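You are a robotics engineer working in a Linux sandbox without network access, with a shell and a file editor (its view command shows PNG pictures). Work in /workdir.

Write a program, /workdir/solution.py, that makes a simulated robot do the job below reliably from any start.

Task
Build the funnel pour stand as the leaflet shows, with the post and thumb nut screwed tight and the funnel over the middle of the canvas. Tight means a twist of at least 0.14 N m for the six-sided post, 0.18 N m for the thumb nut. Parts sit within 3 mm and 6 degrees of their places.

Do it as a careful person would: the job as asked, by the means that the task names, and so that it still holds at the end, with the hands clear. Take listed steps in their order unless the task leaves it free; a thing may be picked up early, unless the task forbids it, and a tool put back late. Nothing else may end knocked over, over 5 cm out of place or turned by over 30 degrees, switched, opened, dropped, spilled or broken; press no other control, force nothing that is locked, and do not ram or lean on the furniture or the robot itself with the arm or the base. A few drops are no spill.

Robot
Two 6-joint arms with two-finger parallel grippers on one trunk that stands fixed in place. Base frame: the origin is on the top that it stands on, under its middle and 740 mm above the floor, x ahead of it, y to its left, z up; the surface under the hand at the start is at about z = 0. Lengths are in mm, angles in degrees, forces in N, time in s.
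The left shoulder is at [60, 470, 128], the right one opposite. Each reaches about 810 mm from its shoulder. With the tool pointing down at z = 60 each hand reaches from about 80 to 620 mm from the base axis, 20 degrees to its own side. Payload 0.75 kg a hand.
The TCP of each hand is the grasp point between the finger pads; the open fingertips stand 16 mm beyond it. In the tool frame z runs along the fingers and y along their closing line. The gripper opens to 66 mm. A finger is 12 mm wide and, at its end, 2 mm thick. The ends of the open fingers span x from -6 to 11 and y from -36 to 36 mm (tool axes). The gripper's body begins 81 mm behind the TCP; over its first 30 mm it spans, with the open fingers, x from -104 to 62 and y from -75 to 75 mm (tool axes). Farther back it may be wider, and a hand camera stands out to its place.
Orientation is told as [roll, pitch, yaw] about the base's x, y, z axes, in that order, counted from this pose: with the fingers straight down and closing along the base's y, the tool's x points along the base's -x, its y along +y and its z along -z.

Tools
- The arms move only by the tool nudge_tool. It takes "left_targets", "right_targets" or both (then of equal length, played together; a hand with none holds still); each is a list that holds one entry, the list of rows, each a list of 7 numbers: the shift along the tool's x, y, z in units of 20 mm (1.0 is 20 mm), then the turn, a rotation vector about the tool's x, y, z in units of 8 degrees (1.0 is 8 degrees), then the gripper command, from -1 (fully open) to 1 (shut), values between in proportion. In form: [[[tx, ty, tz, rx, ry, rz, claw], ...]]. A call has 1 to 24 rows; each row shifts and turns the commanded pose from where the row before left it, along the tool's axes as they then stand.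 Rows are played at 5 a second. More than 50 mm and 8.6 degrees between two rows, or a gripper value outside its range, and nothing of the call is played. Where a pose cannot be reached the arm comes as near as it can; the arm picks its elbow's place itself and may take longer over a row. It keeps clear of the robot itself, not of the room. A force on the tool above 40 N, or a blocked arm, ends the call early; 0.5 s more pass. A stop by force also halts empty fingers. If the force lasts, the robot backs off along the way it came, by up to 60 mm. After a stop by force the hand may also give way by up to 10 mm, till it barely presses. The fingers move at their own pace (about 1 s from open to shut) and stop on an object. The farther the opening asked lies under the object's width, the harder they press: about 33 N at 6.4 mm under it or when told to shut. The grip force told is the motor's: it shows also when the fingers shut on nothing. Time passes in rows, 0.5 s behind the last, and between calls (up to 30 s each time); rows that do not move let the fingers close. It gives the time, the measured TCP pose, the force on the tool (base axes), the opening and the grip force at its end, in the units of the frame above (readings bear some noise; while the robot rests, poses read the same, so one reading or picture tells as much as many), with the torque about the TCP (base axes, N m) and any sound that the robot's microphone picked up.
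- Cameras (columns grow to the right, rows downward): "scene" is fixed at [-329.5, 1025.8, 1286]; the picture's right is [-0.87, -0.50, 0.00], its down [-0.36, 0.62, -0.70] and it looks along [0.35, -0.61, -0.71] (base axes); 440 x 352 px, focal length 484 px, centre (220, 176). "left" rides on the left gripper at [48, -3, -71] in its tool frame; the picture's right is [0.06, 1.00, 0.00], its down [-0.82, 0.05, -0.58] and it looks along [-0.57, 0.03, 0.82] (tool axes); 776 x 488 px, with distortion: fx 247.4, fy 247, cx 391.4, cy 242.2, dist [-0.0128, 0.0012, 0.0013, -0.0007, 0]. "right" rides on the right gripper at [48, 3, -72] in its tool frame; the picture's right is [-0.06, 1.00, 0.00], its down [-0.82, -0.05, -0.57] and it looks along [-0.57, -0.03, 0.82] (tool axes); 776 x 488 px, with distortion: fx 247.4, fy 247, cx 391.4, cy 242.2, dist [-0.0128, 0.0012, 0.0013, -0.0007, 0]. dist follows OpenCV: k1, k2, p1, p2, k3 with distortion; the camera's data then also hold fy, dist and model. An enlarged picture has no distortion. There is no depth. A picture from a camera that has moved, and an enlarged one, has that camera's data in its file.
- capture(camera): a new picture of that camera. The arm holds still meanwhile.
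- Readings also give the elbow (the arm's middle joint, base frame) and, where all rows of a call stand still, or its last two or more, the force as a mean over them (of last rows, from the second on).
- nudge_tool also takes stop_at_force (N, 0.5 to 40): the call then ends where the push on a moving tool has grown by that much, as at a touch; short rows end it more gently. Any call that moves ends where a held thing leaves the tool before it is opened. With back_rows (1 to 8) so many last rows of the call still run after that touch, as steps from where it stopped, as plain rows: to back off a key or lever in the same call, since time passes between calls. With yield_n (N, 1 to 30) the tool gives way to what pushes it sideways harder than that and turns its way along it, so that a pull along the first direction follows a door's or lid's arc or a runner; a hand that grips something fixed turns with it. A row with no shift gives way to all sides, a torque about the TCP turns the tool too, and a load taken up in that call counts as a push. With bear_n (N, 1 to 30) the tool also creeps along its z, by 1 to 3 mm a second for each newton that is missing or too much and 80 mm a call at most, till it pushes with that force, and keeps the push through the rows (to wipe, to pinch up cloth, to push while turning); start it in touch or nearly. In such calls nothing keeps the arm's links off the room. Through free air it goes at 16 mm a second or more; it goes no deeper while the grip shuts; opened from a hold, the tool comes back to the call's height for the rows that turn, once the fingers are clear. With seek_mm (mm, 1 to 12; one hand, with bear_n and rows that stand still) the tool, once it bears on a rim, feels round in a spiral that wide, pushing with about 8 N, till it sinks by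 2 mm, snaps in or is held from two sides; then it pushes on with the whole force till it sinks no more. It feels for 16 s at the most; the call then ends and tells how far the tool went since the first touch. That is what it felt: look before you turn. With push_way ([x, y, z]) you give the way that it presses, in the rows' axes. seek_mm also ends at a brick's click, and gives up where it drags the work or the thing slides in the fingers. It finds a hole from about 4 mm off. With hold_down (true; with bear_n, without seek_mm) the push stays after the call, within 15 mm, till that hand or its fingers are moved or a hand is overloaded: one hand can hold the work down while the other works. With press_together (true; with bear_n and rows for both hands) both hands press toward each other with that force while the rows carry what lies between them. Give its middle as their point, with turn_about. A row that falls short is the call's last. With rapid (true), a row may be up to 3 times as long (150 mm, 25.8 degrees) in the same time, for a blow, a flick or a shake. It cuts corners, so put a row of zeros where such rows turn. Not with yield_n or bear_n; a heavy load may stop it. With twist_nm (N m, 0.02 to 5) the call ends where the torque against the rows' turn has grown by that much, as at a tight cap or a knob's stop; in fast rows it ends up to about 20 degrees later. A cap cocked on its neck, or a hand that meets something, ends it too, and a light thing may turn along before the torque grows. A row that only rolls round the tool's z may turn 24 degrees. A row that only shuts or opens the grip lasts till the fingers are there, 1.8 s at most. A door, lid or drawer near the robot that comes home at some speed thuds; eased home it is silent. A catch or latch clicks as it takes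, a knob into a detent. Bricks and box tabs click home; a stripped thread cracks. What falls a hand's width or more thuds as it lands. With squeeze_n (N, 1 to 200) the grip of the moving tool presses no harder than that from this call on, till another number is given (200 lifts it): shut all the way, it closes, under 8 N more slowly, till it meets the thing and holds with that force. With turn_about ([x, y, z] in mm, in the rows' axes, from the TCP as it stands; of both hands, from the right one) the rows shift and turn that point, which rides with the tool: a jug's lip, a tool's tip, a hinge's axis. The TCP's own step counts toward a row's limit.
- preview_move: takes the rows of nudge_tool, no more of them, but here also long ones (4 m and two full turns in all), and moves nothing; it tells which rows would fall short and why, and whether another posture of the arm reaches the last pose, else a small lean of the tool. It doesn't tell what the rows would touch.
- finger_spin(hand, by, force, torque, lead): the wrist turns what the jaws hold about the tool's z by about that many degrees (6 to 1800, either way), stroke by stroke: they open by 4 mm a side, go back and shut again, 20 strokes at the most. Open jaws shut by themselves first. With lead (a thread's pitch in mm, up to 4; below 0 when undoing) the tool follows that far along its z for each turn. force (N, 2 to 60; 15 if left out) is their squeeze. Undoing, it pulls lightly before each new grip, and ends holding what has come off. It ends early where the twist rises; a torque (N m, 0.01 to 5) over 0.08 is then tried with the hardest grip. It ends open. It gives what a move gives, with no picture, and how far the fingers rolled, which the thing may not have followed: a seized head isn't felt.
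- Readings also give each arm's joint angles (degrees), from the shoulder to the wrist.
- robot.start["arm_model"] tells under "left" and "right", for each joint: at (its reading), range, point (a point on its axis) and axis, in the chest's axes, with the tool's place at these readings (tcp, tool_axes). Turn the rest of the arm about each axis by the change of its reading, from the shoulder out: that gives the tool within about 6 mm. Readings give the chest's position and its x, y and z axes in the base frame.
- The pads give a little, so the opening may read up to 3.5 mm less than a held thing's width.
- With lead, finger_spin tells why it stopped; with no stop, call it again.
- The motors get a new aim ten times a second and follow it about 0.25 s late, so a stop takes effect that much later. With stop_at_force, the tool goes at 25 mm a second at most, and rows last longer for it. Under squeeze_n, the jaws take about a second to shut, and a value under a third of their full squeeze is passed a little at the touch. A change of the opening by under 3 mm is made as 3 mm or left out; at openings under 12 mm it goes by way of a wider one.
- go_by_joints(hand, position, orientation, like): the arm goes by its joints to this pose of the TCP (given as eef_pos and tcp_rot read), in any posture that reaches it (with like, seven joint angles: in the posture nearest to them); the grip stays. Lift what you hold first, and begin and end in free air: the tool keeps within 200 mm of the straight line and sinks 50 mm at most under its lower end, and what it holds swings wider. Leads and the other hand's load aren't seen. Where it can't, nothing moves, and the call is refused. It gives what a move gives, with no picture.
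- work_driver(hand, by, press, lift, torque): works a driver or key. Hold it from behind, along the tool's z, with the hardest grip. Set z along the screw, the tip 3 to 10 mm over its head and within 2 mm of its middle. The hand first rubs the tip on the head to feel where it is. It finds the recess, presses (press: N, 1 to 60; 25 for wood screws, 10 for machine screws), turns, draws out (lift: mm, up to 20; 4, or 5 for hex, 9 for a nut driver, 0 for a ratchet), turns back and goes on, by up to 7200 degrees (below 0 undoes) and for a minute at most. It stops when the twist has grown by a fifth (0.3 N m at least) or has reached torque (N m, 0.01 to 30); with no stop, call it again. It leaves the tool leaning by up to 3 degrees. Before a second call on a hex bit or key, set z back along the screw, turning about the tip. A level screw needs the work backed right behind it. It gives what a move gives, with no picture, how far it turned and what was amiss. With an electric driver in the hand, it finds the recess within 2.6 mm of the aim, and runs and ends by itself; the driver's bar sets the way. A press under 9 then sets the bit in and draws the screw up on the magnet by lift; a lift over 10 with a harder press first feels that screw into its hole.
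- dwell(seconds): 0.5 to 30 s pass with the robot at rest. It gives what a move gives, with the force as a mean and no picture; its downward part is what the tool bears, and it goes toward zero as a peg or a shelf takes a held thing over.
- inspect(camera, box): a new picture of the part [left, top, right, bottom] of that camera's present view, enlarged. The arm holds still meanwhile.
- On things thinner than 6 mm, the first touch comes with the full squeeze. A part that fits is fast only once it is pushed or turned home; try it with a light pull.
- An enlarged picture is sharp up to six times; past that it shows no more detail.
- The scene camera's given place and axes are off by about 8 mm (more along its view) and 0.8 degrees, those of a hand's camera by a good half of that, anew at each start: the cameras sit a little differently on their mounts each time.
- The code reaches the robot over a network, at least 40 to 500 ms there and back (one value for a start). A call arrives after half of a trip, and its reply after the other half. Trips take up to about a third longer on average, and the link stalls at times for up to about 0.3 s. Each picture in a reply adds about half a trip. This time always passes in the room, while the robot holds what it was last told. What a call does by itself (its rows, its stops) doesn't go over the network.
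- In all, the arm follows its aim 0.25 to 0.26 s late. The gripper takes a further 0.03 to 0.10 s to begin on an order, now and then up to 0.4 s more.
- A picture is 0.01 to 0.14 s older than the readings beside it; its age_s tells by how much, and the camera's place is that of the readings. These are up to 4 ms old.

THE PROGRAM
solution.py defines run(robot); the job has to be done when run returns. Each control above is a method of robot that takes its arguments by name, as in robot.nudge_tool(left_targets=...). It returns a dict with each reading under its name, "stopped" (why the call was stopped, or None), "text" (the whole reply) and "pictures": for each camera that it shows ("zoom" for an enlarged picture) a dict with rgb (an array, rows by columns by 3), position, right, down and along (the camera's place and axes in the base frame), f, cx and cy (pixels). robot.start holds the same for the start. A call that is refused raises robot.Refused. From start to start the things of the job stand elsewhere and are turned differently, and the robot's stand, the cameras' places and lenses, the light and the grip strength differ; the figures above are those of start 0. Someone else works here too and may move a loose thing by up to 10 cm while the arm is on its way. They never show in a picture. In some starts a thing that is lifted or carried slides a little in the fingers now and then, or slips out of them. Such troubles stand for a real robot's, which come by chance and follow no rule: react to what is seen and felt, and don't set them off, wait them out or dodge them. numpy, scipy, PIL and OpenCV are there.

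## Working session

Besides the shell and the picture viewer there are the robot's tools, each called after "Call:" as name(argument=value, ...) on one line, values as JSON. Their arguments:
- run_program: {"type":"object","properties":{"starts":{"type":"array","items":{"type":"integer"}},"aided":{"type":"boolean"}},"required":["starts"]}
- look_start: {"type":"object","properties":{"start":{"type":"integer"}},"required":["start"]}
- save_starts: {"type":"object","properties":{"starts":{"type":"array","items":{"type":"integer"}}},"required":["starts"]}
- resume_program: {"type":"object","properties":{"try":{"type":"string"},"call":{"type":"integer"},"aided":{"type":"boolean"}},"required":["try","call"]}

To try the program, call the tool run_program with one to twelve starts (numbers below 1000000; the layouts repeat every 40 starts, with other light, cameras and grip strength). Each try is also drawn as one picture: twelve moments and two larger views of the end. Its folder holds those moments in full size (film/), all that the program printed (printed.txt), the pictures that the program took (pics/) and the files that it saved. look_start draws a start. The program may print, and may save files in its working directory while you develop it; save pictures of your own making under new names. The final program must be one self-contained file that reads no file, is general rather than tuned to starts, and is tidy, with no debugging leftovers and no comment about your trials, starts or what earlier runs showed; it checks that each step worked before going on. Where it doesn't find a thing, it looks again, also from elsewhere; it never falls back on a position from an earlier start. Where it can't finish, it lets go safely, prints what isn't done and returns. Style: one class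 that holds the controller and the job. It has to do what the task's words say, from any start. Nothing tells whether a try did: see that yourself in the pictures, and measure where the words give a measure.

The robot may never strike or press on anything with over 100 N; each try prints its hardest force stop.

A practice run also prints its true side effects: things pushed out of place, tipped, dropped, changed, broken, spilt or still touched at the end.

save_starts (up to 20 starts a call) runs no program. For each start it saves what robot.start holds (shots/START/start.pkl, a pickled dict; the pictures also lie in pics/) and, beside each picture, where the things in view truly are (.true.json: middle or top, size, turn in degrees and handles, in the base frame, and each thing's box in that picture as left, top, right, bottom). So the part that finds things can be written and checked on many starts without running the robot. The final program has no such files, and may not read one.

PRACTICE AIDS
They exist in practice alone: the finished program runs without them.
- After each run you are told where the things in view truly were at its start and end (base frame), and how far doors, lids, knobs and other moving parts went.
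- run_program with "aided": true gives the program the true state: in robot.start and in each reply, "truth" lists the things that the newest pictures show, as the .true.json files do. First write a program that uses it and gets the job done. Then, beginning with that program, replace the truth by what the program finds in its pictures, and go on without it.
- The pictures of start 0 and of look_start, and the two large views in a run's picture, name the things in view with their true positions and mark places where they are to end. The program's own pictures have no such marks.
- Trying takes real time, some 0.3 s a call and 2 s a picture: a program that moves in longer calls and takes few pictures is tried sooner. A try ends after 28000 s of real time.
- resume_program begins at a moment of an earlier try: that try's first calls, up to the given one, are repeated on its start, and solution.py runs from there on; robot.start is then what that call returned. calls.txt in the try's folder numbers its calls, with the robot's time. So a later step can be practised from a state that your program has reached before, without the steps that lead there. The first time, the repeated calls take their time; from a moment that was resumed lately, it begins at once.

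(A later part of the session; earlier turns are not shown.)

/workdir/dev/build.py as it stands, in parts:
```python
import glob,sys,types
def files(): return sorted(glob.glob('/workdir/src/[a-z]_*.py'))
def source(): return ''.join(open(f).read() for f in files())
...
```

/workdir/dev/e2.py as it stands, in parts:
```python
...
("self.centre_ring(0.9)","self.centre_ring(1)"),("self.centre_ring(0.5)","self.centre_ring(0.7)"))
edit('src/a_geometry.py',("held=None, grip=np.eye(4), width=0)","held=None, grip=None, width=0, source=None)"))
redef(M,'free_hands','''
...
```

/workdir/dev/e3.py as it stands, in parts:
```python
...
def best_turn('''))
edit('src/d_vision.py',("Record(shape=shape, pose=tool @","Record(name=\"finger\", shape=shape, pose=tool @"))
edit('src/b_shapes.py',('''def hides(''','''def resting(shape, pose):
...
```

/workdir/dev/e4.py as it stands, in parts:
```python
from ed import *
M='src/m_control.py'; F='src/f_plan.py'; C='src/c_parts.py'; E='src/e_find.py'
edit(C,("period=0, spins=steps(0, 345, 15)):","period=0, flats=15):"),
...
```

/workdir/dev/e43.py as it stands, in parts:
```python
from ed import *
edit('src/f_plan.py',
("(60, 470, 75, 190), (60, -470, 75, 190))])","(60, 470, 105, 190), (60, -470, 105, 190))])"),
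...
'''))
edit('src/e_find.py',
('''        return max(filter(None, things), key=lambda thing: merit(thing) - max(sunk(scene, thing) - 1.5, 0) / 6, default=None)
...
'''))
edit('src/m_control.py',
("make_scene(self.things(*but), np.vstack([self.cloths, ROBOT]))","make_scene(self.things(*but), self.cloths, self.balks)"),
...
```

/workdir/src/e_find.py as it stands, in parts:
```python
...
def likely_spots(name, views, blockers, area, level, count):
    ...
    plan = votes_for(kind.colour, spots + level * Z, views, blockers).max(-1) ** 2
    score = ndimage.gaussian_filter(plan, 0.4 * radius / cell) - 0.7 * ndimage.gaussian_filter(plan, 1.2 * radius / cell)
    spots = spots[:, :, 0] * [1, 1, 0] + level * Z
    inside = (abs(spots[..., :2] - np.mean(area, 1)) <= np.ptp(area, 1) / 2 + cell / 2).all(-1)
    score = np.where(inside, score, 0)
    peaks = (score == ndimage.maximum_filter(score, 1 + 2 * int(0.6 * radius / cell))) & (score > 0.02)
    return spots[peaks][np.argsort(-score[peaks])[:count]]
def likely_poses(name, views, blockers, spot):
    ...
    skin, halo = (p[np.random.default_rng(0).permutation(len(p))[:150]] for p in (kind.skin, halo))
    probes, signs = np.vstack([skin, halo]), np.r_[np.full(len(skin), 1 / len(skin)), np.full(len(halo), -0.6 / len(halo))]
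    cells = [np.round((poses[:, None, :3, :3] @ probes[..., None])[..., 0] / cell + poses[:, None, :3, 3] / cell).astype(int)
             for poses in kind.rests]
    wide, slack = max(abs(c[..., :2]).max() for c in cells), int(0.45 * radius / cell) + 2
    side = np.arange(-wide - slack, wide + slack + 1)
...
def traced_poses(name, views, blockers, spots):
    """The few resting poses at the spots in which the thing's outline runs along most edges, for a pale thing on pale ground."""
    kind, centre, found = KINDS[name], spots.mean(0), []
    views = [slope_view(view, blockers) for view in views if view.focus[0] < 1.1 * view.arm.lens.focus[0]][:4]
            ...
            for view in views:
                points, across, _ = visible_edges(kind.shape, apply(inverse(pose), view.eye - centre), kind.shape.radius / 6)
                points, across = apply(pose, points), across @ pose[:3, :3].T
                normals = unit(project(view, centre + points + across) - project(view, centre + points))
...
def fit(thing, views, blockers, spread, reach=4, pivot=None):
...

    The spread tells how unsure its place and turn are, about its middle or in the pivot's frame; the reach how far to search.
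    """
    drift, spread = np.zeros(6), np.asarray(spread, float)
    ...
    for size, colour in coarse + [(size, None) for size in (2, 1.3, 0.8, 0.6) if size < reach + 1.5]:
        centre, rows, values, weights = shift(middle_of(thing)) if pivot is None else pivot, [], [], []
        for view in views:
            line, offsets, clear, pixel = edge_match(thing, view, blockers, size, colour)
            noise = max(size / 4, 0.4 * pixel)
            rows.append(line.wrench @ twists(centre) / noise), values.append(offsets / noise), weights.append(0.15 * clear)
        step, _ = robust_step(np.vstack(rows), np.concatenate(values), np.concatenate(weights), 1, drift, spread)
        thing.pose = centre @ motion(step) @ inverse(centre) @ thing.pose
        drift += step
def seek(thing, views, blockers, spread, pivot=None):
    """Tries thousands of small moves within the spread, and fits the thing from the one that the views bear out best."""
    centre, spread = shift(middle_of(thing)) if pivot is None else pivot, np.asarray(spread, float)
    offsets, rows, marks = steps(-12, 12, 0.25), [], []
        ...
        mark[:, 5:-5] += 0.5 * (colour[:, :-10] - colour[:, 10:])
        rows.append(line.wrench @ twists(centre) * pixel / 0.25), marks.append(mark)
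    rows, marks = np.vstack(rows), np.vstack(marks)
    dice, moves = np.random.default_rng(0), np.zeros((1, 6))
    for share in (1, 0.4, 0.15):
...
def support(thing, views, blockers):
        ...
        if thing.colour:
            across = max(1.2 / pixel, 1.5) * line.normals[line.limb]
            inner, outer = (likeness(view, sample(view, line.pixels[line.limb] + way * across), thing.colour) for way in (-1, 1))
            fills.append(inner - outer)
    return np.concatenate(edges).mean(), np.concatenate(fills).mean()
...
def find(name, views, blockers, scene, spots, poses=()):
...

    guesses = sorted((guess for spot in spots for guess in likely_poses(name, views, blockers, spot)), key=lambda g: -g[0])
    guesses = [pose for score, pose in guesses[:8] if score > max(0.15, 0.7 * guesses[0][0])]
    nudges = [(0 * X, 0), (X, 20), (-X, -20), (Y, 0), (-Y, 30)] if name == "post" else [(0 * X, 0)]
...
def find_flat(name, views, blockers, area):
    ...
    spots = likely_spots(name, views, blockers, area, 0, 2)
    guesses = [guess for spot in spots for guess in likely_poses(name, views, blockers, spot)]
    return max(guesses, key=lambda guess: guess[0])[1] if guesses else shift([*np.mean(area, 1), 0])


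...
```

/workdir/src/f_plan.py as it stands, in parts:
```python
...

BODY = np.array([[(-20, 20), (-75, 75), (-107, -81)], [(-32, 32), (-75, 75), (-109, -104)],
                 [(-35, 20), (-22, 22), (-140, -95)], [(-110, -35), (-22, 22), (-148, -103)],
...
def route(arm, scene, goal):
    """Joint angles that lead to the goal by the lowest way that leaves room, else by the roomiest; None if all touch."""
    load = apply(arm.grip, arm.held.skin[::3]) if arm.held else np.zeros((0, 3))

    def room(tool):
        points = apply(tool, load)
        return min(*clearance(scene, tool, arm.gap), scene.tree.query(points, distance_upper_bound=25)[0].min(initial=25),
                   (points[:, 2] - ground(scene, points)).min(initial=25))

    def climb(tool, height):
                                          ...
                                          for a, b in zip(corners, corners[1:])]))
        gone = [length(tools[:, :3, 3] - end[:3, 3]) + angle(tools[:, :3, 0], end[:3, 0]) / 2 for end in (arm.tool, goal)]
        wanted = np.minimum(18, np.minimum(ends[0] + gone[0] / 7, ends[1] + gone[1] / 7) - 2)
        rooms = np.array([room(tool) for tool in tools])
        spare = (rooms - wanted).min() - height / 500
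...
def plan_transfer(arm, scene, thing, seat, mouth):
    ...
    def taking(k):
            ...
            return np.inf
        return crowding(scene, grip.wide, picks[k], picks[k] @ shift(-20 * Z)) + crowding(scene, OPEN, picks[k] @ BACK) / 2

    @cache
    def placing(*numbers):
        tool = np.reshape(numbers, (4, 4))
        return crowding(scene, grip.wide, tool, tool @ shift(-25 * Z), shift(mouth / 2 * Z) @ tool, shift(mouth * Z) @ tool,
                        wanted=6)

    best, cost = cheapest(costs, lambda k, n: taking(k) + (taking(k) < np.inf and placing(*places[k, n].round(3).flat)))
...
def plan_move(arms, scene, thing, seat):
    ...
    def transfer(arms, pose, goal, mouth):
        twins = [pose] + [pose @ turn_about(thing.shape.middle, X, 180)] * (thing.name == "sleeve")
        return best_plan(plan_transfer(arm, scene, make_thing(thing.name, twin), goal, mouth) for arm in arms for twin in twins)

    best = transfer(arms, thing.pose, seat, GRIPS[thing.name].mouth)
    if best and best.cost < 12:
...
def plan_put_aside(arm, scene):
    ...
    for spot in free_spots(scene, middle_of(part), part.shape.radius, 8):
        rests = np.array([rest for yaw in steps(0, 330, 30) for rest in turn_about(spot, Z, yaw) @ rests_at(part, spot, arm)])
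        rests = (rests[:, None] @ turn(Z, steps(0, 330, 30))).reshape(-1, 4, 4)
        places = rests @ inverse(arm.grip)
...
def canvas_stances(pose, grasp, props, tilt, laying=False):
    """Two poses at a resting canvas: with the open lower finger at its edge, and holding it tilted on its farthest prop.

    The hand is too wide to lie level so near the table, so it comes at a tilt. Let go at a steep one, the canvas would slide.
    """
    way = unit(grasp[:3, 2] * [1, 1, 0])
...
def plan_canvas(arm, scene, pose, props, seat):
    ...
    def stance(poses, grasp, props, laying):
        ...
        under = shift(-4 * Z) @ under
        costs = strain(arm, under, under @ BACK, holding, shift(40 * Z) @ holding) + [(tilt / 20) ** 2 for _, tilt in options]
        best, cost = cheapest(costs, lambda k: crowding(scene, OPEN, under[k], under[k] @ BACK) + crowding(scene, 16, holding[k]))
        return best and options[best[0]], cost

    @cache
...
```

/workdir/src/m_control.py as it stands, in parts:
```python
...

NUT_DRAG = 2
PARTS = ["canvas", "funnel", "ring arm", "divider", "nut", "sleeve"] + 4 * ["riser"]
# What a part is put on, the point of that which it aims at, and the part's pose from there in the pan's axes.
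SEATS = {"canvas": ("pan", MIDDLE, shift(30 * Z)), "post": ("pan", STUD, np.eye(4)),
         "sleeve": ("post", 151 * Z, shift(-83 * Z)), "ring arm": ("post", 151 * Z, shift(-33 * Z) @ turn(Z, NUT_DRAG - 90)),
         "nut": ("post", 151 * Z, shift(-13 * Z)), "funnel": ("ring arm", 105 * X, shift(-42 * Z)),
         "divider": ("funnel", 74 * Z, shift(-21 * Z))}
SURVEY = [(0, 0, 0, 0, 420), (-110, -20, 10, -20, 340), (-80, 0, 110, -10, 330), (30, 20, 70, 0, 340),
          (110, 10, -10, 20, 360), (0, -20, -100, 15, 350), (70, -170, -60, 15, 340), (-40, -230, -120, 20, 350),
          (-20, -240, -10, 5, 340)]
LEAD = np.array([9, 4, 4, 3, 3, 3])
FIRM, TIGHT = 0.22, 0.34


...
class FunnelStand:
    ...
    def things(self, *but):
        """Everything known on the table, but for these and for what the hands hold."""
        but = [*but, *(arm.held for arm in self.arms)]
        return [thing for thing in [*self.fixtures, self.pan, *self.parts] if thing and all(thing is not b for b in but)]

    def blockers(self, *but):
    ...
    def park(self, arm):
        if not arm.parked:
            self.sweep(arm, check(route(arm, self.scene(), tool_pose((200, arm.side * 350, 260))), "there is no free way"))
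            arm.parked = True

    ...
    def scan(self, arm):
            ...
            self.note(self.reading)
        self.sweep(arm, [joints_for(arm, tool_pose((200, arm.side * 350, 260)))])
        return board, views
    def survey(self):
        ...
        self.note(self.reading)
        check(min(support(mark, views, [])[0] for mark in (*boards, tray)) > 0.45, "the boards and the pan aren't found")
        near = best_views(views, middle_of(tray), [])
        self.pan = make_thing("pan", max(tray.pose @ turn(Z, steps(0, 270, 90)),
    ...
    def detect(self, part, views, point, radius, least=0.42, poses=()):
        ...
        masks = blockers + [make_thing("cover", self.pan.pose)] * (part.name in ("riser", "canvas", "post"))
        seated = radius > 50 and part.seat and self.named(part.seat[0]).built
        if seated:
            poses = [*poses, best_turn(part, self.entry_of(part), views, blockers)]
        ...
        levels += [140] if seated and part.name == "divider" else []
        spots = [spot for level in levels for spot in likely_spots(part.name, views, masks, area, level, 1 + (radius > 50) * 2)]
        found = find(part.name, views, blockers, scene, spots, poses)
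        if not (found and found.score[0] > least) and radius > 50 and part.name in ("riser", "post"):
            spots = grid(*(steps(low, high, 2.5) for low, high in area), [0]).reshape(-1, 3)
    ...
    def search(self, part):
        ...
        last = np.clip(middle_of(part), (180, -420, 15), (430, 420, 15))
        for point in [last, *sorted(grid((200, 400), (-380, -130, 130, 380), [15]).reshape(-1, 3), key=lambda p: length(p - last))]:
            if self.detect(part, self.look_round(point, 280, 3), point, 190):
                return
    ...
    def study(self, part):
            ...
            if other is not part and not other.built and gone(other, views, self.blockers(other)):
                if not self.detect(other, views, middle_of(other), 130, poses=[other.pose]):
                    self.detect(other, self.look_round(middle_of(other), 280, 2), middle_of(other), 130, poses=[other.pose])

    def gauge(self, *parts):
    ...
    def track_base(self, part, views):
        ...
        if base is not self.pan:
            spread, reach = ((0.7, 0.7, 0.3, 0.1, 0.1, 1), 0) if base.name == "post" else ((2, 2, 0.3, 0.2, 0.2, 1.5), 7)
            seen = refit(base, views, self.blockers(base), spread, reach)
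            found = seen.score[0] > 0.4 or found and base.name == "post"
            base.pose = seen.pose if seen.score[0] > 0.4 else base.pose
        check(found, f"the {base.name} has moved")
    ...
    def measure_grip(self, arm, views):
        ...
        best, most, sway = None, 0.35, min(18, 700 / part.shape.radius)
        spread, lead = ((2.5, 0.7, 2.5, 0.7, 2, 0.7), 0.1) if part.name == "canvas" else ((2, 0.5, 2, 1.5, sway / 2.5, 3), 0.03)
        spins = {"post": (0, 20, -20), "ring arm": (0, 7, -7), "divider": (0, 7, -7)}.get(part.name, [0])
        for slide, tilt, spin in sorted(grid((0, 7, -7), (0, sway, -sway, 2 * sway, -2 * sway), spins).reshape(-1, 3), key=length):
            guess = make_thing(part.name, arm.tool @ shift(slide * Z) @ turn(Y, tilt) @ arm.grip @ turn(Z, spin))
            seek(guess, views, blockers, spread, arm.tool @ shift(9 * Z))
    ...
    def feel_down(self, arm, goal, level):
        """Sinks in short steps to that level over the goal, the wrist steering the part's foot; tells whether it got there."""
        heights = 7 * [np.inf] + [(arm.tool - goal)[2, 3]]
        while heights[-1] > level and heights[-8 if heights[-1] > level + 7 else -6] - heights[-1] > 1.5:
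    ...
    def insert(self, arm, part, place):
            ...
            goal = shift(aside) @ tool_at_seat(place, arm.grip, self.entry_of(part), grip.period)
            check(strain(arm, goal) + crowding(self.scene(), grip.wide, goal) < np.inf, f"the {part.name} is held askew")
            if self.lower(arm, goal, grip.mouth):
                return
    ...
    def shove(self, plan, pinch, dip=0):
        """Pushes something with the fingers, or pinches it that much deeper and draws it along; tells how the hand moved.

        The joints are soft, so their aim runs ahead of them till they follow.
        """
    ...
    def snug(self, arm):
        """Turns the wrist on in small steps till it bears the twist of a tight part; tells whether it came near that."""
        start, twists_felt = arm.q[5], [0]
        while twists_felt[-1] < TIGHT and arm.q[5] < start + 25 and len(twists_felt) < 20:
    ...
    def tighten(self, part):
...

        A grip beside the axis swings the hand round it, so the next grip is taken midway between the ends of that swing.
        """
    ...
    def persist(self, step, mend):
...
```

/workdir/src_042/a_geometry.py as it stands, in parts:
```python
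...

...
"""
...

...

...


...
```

```bash
cd /workdir && cp -r src src_043 && cat > dev/e44.py <<'E'
from ed import *
edit('src/a_geometry.py',
('''"""Builds the funnel pour stand with two arms, guided by the hand cameras.

''','''"""Builds the funnel pour stand with two arms, guided by the hand cameras.

The arms first learn their own errors from the outlines of the two boards and the pan. Each part is then found by
fitting its shape to the pictures, grasped, measured in the fingers, put on and looked at again. A step that goes
wrong raises a Setback and is tried anew from a fresh look.

'''),
('''    return Record(size=np.array(picture["rgb"].shape[1::-1]), centre=np.array([picture["cx"], picture["cy"]]),
                  focus=np.array([picture["f"], picture.get("fy", picture["f"])]), dist=picture.get("dist", np.zeros(5)))
''','''    return Record(size=np.array(picture["rgb"].shape[1::-1]), centre=np.array([picture["cx"], picture["cy"]]),
                  focus=np.array([picture["f"], picture.get("fy", picture["f"])]),
                  dist=picture.get("dist", np.zeros(5)))
'''))
edit('src/c_parts.py',
('''    "grey": lambda red, blue, light: ramp(blue - red, -0.22, -0.08) * ramp(blue - red, 0.17, 0.1) * ramp(light, 4.2, 4.5),
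    "white": lambda red, blue, light: ramp(blue - red, -0.22, -0.08) * ramp(blue - red, 0.19, 0.07) * ramp(light, 4.3, 4.8),
    "steel": lambda red, blue, light: ramp(blue - red, -0.28, -0.12) * ramp(blue - red, 0.6, 0.4),
''','''    "grey": lambda red, blue, light: band(blue - red, -0.22, -0.08, 0.1, 0.17) * ramp(light, 4.2, 4.5),
    "white": lambda red, blue, light: band(blue - red, -0.22, -0.08, 0.07, 0.19) * ramp(light, 4.3, 4.8),
    "steel": lambda red, blue, light: band(blue - red, -0.28, -0.12, 0.4, 0.6),
'''),
('''FINGER = hull([(x, y, z) for z, xs, ys in ((16.5, (-3, 8), (0, 2.5)), (-44, (-27, 29), (3, 26)), (-81, (-22, 27), (5, 26)))
               for x in xs for y in ys])
''','''FINGER_SECTIONS = [(16.5, (-3, 8), (0, 2.5)), (-44, (-27, 29), (3, 26)), (-81, (-22, 27), (5, 26))]
FINGER = hull([(x, y, z) for z, xs, ys in FINGER_SECTIONS for x in xs for y in ys])
'''),
('''OPEN = 66
FLOOR = 8
''','''OPEN = 66
# In the pan's frame: the height of its floor, its pins and its stud, and the canvas's middle.
FLOOR = 8
'''),
('''    skin = skin_points(shape, np.clip(shape.radius / 40, 3, 7))
''','''    def rest(pose, level):
        return shift((level - apply(pose, shape.corners)[:, 2].min()) * Z - apply(pose, centre) * [1, 1, 0]) @ pose

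    skin = skin_points(shape, np.clip(shape.radius / 40, 3, 7))
    centre = skin.mean(0)
'''),
('''    rests = [np.array([shift((level - apply(pose, shape.corners)[:, 2].min()) * Z - apply(pose, skin.mean(0)) * [1, 1, 0])
                       @ pose for pose in poses for level in levels]) for poses in rests]
''','''    rests = [np.array([rest(pose, level) for pose in poses for level in levels]) for poses in rests]
'''),
('''    "post": make_kind(joined(rod(12, 0, 68, 6), lathe([(0, 68), (5, 68), (5, 137), (3.7, 137), (3.7, 151), (0, 151)], 20)),
''','''    "post": make_kind(joined(rod(12, 0, 68, 6),
                             lathe([(0, 68), (5, 68), (5, 137), (3.7, 137), (3.7, 151), (0, 151)], 20)),
'''),
('''block((10, 71), (-4, 4), (8, 17))), "blue", (0, 180)),''','''block((10, 71), (-4, 4), (8, 17))),
                          "blue", (0, 180)),'''),
('''(28, 50), (28, 74), (25, 74), (25, 53),
                               (17, 53), (17, 41), (4, 18)]), "red", (0, 68, 180), 10, levels=(1, 6, 12)),''',
'''(28, 50), (28, 74),
                               (25, 74), (25, 53), (17, 53), (17, 41), (4, 18)]),
                        "red", (0, 68, 180), 10, levels=(1, 6, 12)),'''),
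('''def make_thing(name, pose, seat=None):
''','''def make_thing(name, pose, seat=None):
    """A thing of that kind. It is built once it is on its seat; facing is how the hand stood when it came tight."""
'''))
edit('src/a_geometry.py',
('''def frame(axes''','''def band(value, rises, risen, falls, fallen):
    return ramp(value, rises, risen) * ramp(value, fallen, falls)


def frame(axes'''))
edit('src/d_vision.py',
('''        rows, values, weights = [], [], []
        for view in views:
            slot,''','''        equations = []
        for view in views:
            slot,'''),
('''                rows.append(row), values.append(offsets), weights.append(0.1 * clear)
''','''                equations.append((row, offsets, 0.1 * clear))
'''),
('''        step, _ = robust_step(np.vstack(rows), np.concatenate(values), np.concatenate(weights), reach / 5, drift, spread)
''','''        step = robust_step(equations, reach / 5, drift, spread)
'''))
redef('src/d_vision.py','robust_step','''
def robust_step(equations, scale, drift, spread):
    """One least-squares step, discounting outliers, for a list of (rows, values, weights).

    The unknowns have drifted so far from what was expected of them, within that spread.
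    """
    rows, values, weights = map(np.concatenate, zip(*equations))
    step = np.zeros(rows.shape[1])
    for slack in (4, 2, 1, 1):
        trust = weights / scale ** 2 / (1 + ((values - rows @ step) / (2 * slack * scale)) ** 2) ** 2
        step = np.linalg.solve(rows.T @ (rows * trust[:, None]) + np.diag(spread ** -2.0),
                               rows.T @ (trust * values) - drift / spread ** 2)
    return step
''')
edit('src/e_find.py',
('''    score = ndimage.gaussian_filter(plan, 0.4 * radius / cell) - 0.7 * ndimage.gaussian_filter(plan, 1.2 * radius / cell)
''','''    inner, outer = (ndimage.gaussian_filter(plan, share * radius / cell) for share in (0.4, 1.2))
'''),
("    score = np.where(inside, score, 0)\n","    score = np.where(inside, inner - 0.7 * outer, 0)\n"),
('''    probes, signs = np.vstack([skin, halo]), np.r_[np.full(len(skin), 1 / len(skin)), np.full(len(halo), -0.6 / len(halo))]
    cells = [np.round((poses[:, None, :3, :3] @ probes[..., None])[..., 0] / cell + poses[:, None, :3, 3] / cell).astype(int)
             for poses in kind.rests]
''','''    probes = np.vstack([skin, halo])
    signs = np.r_[np.full(len(skin), 1 / len(skin)), np.full(len(halo), -0.6 / len(halo))]
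    cells = [np.round([apply(pose, probes) / cell for pose in poses]).astype(int) for poses in kind.rests]
'''),
('''    """The few resting poses at the spots in which the thing's outline runs along most edges, for a pale thing on pale ground."""
''','''    """For a pale thing on pale ground: the few resting poses at the spots whose outlines run along most edges."""
'''),
('''                points, across, _ = visible_edges(kind.shape, apply(inverse(pose), view.eye - centre), kind.shape.radius / 6)
''','''                eye = apply(inverse(pose), view.eye - centre)
                points, across, _ = visible_edges(kind.shape, eye, kind.shape.radius / 6)
'''),
('''    The spread tells how unsure its place and turn are, about its middle or in the pivot's frame; the reach how far to search.
''','''    The spread tells how unsure its place and turn are, about its middle or in the pivot's frame.
    The reach tells how far to search.
'''),
('''        centre, rows, values, weights = shift(middle_of(thing)) if pivot is None else pivot, [], [], []
''','''        centre, equations = shift(middle_of(thing)) if pivot is None else pivot, []
'''),
('''            rows.append(line.wrench @ twists(centre) / noise), values.append(offsets / noise), weights.append(0.15 * clear)
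        step, _ = robust_step(np.vstack(rows), np.concatenate(values), np.concatenate(weights), 1, drift, spread)
''','''            equations.append((line.wrench @ twists(centre) / noise, offsets / noise, 0.15 * clear))
        step = robust_step(equations, 1, drift, spread)
'''),
('''    """Tries thousands of small moves within the spread, and fits the thing from the one that the views bear out best."""
''','''    """Tries many small moves within the spread, and fits the thing from the one that the views bear out best."""
'''),
('''        rows.append(line.wrench @ twists(centre) * pixel / 0.25), marks.append(mark)
''','''        rows.append(line.wrench @ twists(centre) * pixel / 0.25)
        marks.append(mark)
'''),
('''            across = max(1.2 / pixel, 1.5) * line.normals[line.limb]
            inner, outer = (likeness(view, sample(view, line.pixels[line.limb] + way * across), thing.colour) for way in (-1, 1))
''','''            limb, across = line.pixels[line.limb], max(1.2 / pixel, 1.5) * line.normals[line.limb]
            inner, outer = (likeness(view, sample(view, limb + way * across), thing.colour) for way in (-1, 1))
'''),
('''    guesses = sorted((guess for spot in spots for guess in likely_poses(name, views, blockers, spot)), key=lambda g: -g[0])
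''','''    guesses = [guess for spot in spots for guess in likely_poses(name, views, blockers, spot)]
    guesses.sort(key=lambda guess: -guess[0])
'''))
edit('src/f_plan.py',
('''    """Joint angles that lead to the goal by the lowest way that leaves room, else by the roomiest; None if all touch."""
''','''    """Joint angles that lead to the goal by the lowest way with room, else by the roomiest; None if all touch."""
'''),
('''        return min(*clearance(scene, tool, arm.gap), scene.tree.query(points, distance_upper_bound=25)[0].min(initial=25),
                   (points[:, 2] - ground(scene, points)).min(initial=25))
''','''        beside, below = scene.tree.query(points, distance_upper_bound=25)[0], points[:, 2] - ground(scene, points)
        return min(*clearance(scene, tool, arm.gap), beside.min(initial=25), below.min(initial=25))
'''),
('''        gone = [length(tools[:, :3, 3] - end[:3, 3]) + angle(tools[:, :3, 0], end[:3, 0]) / 2 for end in (arm.tool, goal)]
        wanted = np.minimum(18, np.minimum(ends[0] + gone[0] / 7, ends[1] + gone[1] / 7) - 2)
''','''        away = [length(tools[:, :3, 3] - end[:3, 3]) + angle(tools[:, :3, 0], end[:3, 0]) / 2
                for end in (arm.tool, goal)]
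        wanted = np.minimum(18, np.minimum(ends[0] + away[0] / 7, ends[1] + away[1] / 7) - 2)
'''),
('''        return crowding(scene, grip.wide, picks[k], picks[k] @ shift(-20 * Z)) + crowding(scene, OPEN, picks[k] @ BACK) / 2
''','''        return (crowding(scene, grip.wide, picks[k], picks[k] @ shift(-20 * Z))
                + crowding(scene, OPEN, picks[k] @ BACK) / 2)
'''),
('''        return crowding(scene, grip.wide, tool, tool @ shift(-25 * Z), shift(mouth / 2 * Z) @ tool, shift(mouth * Z) @ tool,
                        wanted=6)
''','''        above = shift(mouth / 2 * Z) @ tool, shift(mouth * Z) @ tool
        return crowding(scene, grip.wide, tool, tool @ shift(-25 * Z), *above, wanted=6)
'''),
('''        return best_plan(plan_transfer(arm, scene, make_thing(thing.name, twin), goal, mouth) for arm in arms for twin in twins)
''','''        return best_plan(plan_transfer(arm, scene, make_thing(thing.name, twin), goal, mouth)
                         for arm in arms for twin in twins)
'''),
('''        rests = np.array([rest for yaw in steps(0, 330, 30) for rest in turn_about(spot, Z, yaw) @ rests_at(part, spot, arm)])
''','''        rests = np.vstack([turn_about(spot, Z, yaw) @ rests_at(part, spot, arm) for yaw in steps(0, 330, 30)])
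'''),
('''    """Two poses at a resting canvas: with the open lower finger at its edge, and holding it tilted on its farthest prop.

    The hand is too wide to lie level so near the table, so it comes at a tilt. Let go at a steep one, the canvas would slide.
''','''    """Two poses at a resting canvas: with the open lower finger at its edge, and holding it on its farthest prop.

    The hand is too wide to lie level so near the table, so it comes at a tilt.
    Let go at a steep one, the canvas would slide.
'''),
('''        costs = strain(arm, under, under @ BACK, holding, shift(40 * Z) @ holding) + [(tilt / 20) ** 2 for _, tilt in options]
        best, cost = cheapest(costs, lambda k: crowding(scene, OPEN, under[k], under[k] @ BACK) + crowding(scene, 16, holding[k]))
''','''        costs = strain(arm, under, under @ BACK, holding, shift(40 * Z) @ holding)
        best, cost = cheapest(costs + [(tilt / 20) ** 2 for _, tilt in options], lambda k: (
            crowding(scene, OPEN, under[k], under[k] @ BACK) + crowding(scene, 16, holding[k])))
'''),
('''BODY = np.array(''','''# The gripper's body as boxes in the tool's frame; the robot's trunk and shoulders as points in the base frame.
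BODY = np.array('''))
edit('src/m_control.py',
('''SEATS = {"canvas": ("pan", MIDDLE, shift(30 * Z)), "post": ("pan", STUD, np.eye(4)),
         "sleeve": ("post", 151 * Z, shift(-83 * Z)), "ring arm": ("post", 151 * Z, shift(-33 * Z) @ turn(Z, NUT_DRAG - 90)),
         "nut": ("post", 151 * Z, shift(-13 * Z)), "funnel": ("ring arm", 105 * X, shift(-42 * Z)),
         "divider": ("funnel", 74 * Z, shift(-21 * Z))}
''','''SEATS = {"canvas": ("pan", MIDDLE, shift(30 * Z)),
         "post": ("pan", STUD, np.eye(4)),
         "sleeve": ("post", 151 * Z, shift(-83 * Z)),
         "ring arm": ("post", 151 * Z, shift(-33 * Z) @ turn(Z, NUT_DRAG - 90)),
         "nut": ("post", 151 * Z, shift(-13 * Z)),
         "funnel": ("ring arm", 105 * X, shift(-42 * Z)),
         "divider": ("funnel", 74 * Z, shift(-21 * Z))}
# The looks that survey an arm's side: x and y from its board, the hand's yaw and lean, and the distance.
'''),
('''NUT_DRAG = 2
''','''# How far the nut drags the ring arm along as it comes tight.
NUT_DRAG = 2
'''),
('''LEAD = np.array([9, 4, 4, 3, 3, 3])
FIRM, TIGHT = 0.22, 0.34
''','''# How far each joint's aim may run ahead of it in a push.
LEAD = np.array([9, 4, 4, 3, 3, 3])
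# The twist (N m) that ends a fast stroke, and the reading, the wrist's friction included, at which a thread is tight.
FIRM, TIGHT = 0.22, 0.34
'''),
('''        but = [*but, *(arm.held for arm in self.arms)]
        return [thing for thing in [*self.fixtures, self.pan, *self.parts] if thing and all(thing is not b for b in but)]
''','''        known, but = [*self.fixtures, self.pan, *self.parts], [*but, *(arm.held for arm in self.arms)]
        return [thing for thing in known if thing and all(thing is not b for b in but)]
'''),
('''            self.sweep(arm, check(route(arm, self.scene(), tool_pose((200, arm.side * 350, 260))), "there is no free way"))
''','''            self.sweep(arm, check(route(arm, self.scene(), park_pose(arm)), "there is no free way"))
'''),
("joints_for(arm, tool_pose((200, arm.side * 350, 260)))","joints_for(arm, park_pose(arm))"),
('''        check(min(support(mark, views, [])[0] for mark in (*boards, tray)) > 0.45, "the boards and the pan aren't found")
''','''        check(min(support(mark, views, [])[0] for mark in (*boards, tray)) > 0.45, "a board or the pan isn't found")
'''),
('''        spots = [spot for level in levels for spot in likely_spots(part.name, views, masks, area, level, 1 + (radius > 50) * 2)]
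''','''        spots = [spot for level in levels
                 for spot in likely_spots(part.name, views, masks, area, level, 3 if wide else 1)]
'''),
('''        seated = radius > 50 and part.seat and self.named(part.seat[0]).built
''','''        wide = radius > 50
        seated = wide and part.seat and self.named(part.seat[0]).built
'''),
("and radius > 50 and part.name in","and wide and part.name in"),
('''        for point in [last, *sorted(grid((200, 400), (-380, -130, 130, 380), [15]).reshape(-1, 3), key=lambda p: length(p - last))]:
''','''        others = grid((200, 400), (-380, -130, 130, 380), [15]).reshape(-1, 3)
        for point in [last, *others[length(others - last).argsort()]]:
'''),
('''                if not self.detect(other, views, middle_of(other), 130, poses=[other.pose]):
                    self.detect(other, self.look_round(middle_of(other), 280, 2), middle_of(other), 130, poses=[other.pose])
''','''                last = middle_of(other)
                if not self.detect(other, views, last, 130, poses=[other.pose]):
                    self.detect(other, self.look_round(last, 280, 2), last, 130, poses=[other.pose])
'''),
('''            spread, reach = ((0.7, 0.7, 0.3, 0.1, 0.1, 1), 0) if base.name == "post" else ((2, 2, 0.3, 0.2, 0.2, 1.5), 7)
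            seen = refit(base, views, self.blockers(base), spread, reach)
            found = seen.score[0] > 0.4 or found and base.name == "post"
''','''            fixed = base.name == "post"
            spread = (0.7, 0.7, 0.3, 0.1, 0.1, 1) if fixed else (2, 2, 0.3, 0.2, 0.2, 1.5)
            seen = refit(base, views, self.blockers(base), spread, 0 if fixed else 7)
            found = seen.score[0] > 0.4 or found and fixed
'''),
('''        spread, lead = ((2.5, 0.7, 2.5, 0.7, 2, 0.7), 0.1) if part.name == "canvas" else ((2, 0.5, 2, 1.5, sway / 2.5, 3), 0.03)
''','''        spread, lead = (2, 0.5, 2, 1.5, sway / 2.5, 3), 0.03
        if part.name == "canvas":
            spread, lead = (2.5, 0.7, 2.5, 0.7, 2, 0.7), 0.1
'''),
('''        for slide, tilt, spin in sorted(grid((0, 7, -7), (0, sway, -sway, 2 * sway, -2 * sway), spins).reshape(-1, 3), key=length):
''','''        slips = grid((0, 7, -7), (0, sway, -sway, 2 * sway, -2 * sway), spins).reshape(-1, 3)
        for slide, tilt, spin in sorted(slips, key=length):
'''),
('''        """Sinks in short steps to that level over the goal, the wrist steering the part's foot; tells whether it got there."""
''','''        """Sinks in short steps, the wrist steering the part's foot; tells if it got to that level over the goal."""
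'''),
('''            check(strain(arm, goal) + crowding(self.scene(), grip.wide, goal) < np.inf, f"the {part.name} is held askew")
''','''            cost = strain(arm, goal) + crowding(self.scene(), grip.wide, goal)
            check(cost < np.inf, f"the {part.name} is held askew")
'''),
('''        """Pushes something with the fingers, or pinches it that much deeper and draws it along; tells how the hand moved.

''','''        """Pushes something, or pinches it with that force and draws it along; tells how the hand moved.

        With a dip, the fingers first feel that much deeper for the ground.
'''),
('''        """Turns the wrist on in small steps till it bears the twist of a tight part; tells whether it came near that."""
''','''        """Turns the wrist on in small steps till it bears the twist of a tight part; tells if it came near that."""
'''),
('''        A grip beside the axis swings the hand round it, so the next grip is taken midway between the ends of that swing.
''','''        A grip beside the axis swings the hand round it, so the next grip is taken midway along that swing.
'''),
("except (Setback, self.robot.Refused) as trouble:","except (Setback, self.robot.Refused, ValueError) as trouble:"),
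)
edit('src/a_geometry.py',
('''    return shift(point) @ turn(turn(Z, toward)[:3, 1], -lean) @ turn(Z, yaw) @ DOWN
''','''    return shift(point) @ turn(turn(Z, toward)[:3, 1], -lean) @ turn(Z, yaw) @ DOWN


def park_pose(arm):
    return tool_pose((200, arm.side * 350, 260))
'''))
E
cd dev && python3 e44.py && awk 'length>120{print FILENAME":"FNR": "length": "$0}' ../src/*.py | cut -c8-; python3 -m pyflakes --version 2>&1 | head -1; python3 build.py; python3 -c "
import ast,re
s=open('/workdir/solution.py').read(); t=ast.parse(s)
names=[n.name for n in ast.walk(t) if isinstance(n,ast.FunctionDef)]+[x.id for n in t.body if isinstance(n,ast.Assign) for tg in n.targets for x in ast.walk(tg) if isinstance(x,ast.Name)]
print([n for n in names if len(re.findall(r'\b%s\b'%n,s))<2], len(s.splitlines()))"; grep -n "robust_step" *.py | head
```

```text
python3.13: No module named pyflakes
['__init__'] 2100
M.py:18:        d,cov=robust_step(A,b,w,reach/4,drift,spread); drift+=d; t.pose=F@motion(d)@inverse(F)@t.pose
M.py:33:        d,cov=robust_step(A,b,w*.05,reach/4,np.r_[drift,x-x0],np.r_[spread,[ds]*len(x)]); drift+=d[:6]; x+=d[6:]; t.pose=F@motion(d[:6])@inverse(F)@t.pose
e44.py:78:('''        step, _ = robust_step(np.vstack(rows), np.concatenate(values), np.concatenate(weights), reach / 5, drift, spread)
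e44.py:79:''','''        step = robust_step(equations, reach / 5, drift, spread)
e44.py:81:redef('src/d_vision.py','robust_step','''
e44.py:82:def robust_step(equations, scale, drift, spread):
e44.py:122:        step, _ = robust_step(np.vstack(rows), np.concatenate(values), np.concatenate(weights), 1, drift, spread)
e44.py:124:        step = robust_step(equations, 1, drift, spread)
pc.py:9:        d, cov = robust_step(A, b, w * .1, reach / 4, drift, spread); drift += d; t.pose = F @ motion(d) @ inverse(F) @ t.pose
v8.py:22:        step,cov=robust_step(np.vstack(rows),np.concatenate(values),np.concatenate(weights),reach/5,drift,spread)
```

```bash
cd /workdir/dev && cat > replay.py <<'E'
"""replay.py RUN: plays the pure source against a run's recorded replies, and compares its commands"""
import os,sys,pickle,glob
os.environ['OMP_NUM_THREADS']=os.environ['OPENBLAS_NUM_THREADS']='1'
import build,numpy as np,cv2
sol=build.load(); run=sys.argv[1]
def calls():
    f=open('/workdir/runs/%s/calls.pkl'%run,'rb')
    try:
        while 1: yield pickle.load(f)
    except EOFError: pass
class Fake:
    class Refused(Exception): pass
    def __init__(s):
        s.c=calls(); s.start=next(s.c)[3]; s.worst=0
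        for v in s.start['pictures'].values(): v['rgb']=np.zeros((488,776,3),np.uint8)
    def __getattr__(s,name):
        def call(**kw):
            n,nm,k,r=next(s.c)
            if nm!=name or set(k)!=set(kw): print('differs at',n,nm,name); sys.exit()
            for key in kw:
                if key.endswith('targets') or key=='box':
                    a,b=np.array(kw[key]),np.array(k[key])
                    if a.shape!=b.shape: print('rows differ at',n); sys.exit()
                    d=abs(a-b).max()
                    if d>max(s.worst,1e-3): s.worst=d; print(n,key,'%.4f'%d)
            if nm in('capture','inspect'):
                for v in r['pictures'].values(): v['rgb']=cv2.imread('/workdir/runs/%s/p/%d.png'%(run,n))
            return r
        return call
sol.run(Fake())
E
(time python3 replay.py 043_start120) 2>&1 | tail -8 & (time python3 replay.py 043_start144) 2>&1 | tail -8; wait
```

```text
113 left_targets 0.0068
125 left_targets 0.0084
191 left_targets 0.0345
differs at 241 nudge_tool dwell

real	1m17.688s
user	1m15.358s
sys	0m1.143s
433 right_targets 0.0998
437 right_targets 0.2901
439 right_targets 0.3134
rows differ at 561

real	1m45.811s
user	1m41.813s
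sys	0m2.867s
```

```bash
cd /workdir/dev && sed -i "s#glob.glob('/workdir/src/\[a-z\]_\*.py')#glob.glob('/workdir/'+__import__('os').environ.get('SRC','src')+'/[a-z]_*.py')#" build.py && rm -rf ../src_t && cp -r ../src ../src_t && python3 - <<'E'
p='/workdir/src_t/e_find.py'; s=open(p).read()
s=s.replace("cells = [np.round([apply(pose, probes) / cell for pose in poses]).astype(int) for poses in kind.rests]","cells = [np.round((poses[:, None, :3, :3] @ probes[..., None])[..., 0] / cell + poses[:, None, :3, 3] / cell).astype(int) for poses in kind.rests]")
open(p,'w').write(s)
E
(SRC=src_043 timeout 130 python3 replay.py 043_start144) 2>&1 | tail -4 | sed 's/^/old: /' & (SRC=src_t timeout 130 python3 replay.py 043_start144) 2>&1 | tail -4 | sed 's/^/t: /'; wait
```

```text
t: 113 left_targets 0.0068
t: 125 left_targets 0.0084
t: 191 left_targets 0.0345
t: differs at 241 nudge_tool dwell
```

```bash
cd /workdir/dev && rm -rf ../src_t && cp -r ../src ../src_t && python3 - <<'E'
p='/workdir/src_t/d_vision.py'; s=open(p).read()
a=s.index("        step = np.linalg.solve("); b=s.index("    return step\n")
s=s[:a]+"        step = np.linalg.inv(rows.T @ (rows * trust[:, None]) + np.diag(spread ** -2.0)) @ (rows.T @ (trust * values) - drift / spread ** 2)\n"+s[b:]
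open(p,'w').write(s)
E
(SRC=src_t timeout 400 python3 replay.py 043_start120) 2>&1 | tail -4 | sed 's/^/120: /' & (SRC=src_t timeout 400 python3 replay.py 043_start144) 2>&1 | tail -4 | sed 's/^/144: /'; wait
```

```text
120: The stand is built.
144: The stand is built.
```

```bash
cd /workdir/dev && rm -rf ../src_t && python3 build.py && cp ../solution.py ../solution_044.py && cp -r ../src ../src_044
```

```text
(no output)
```

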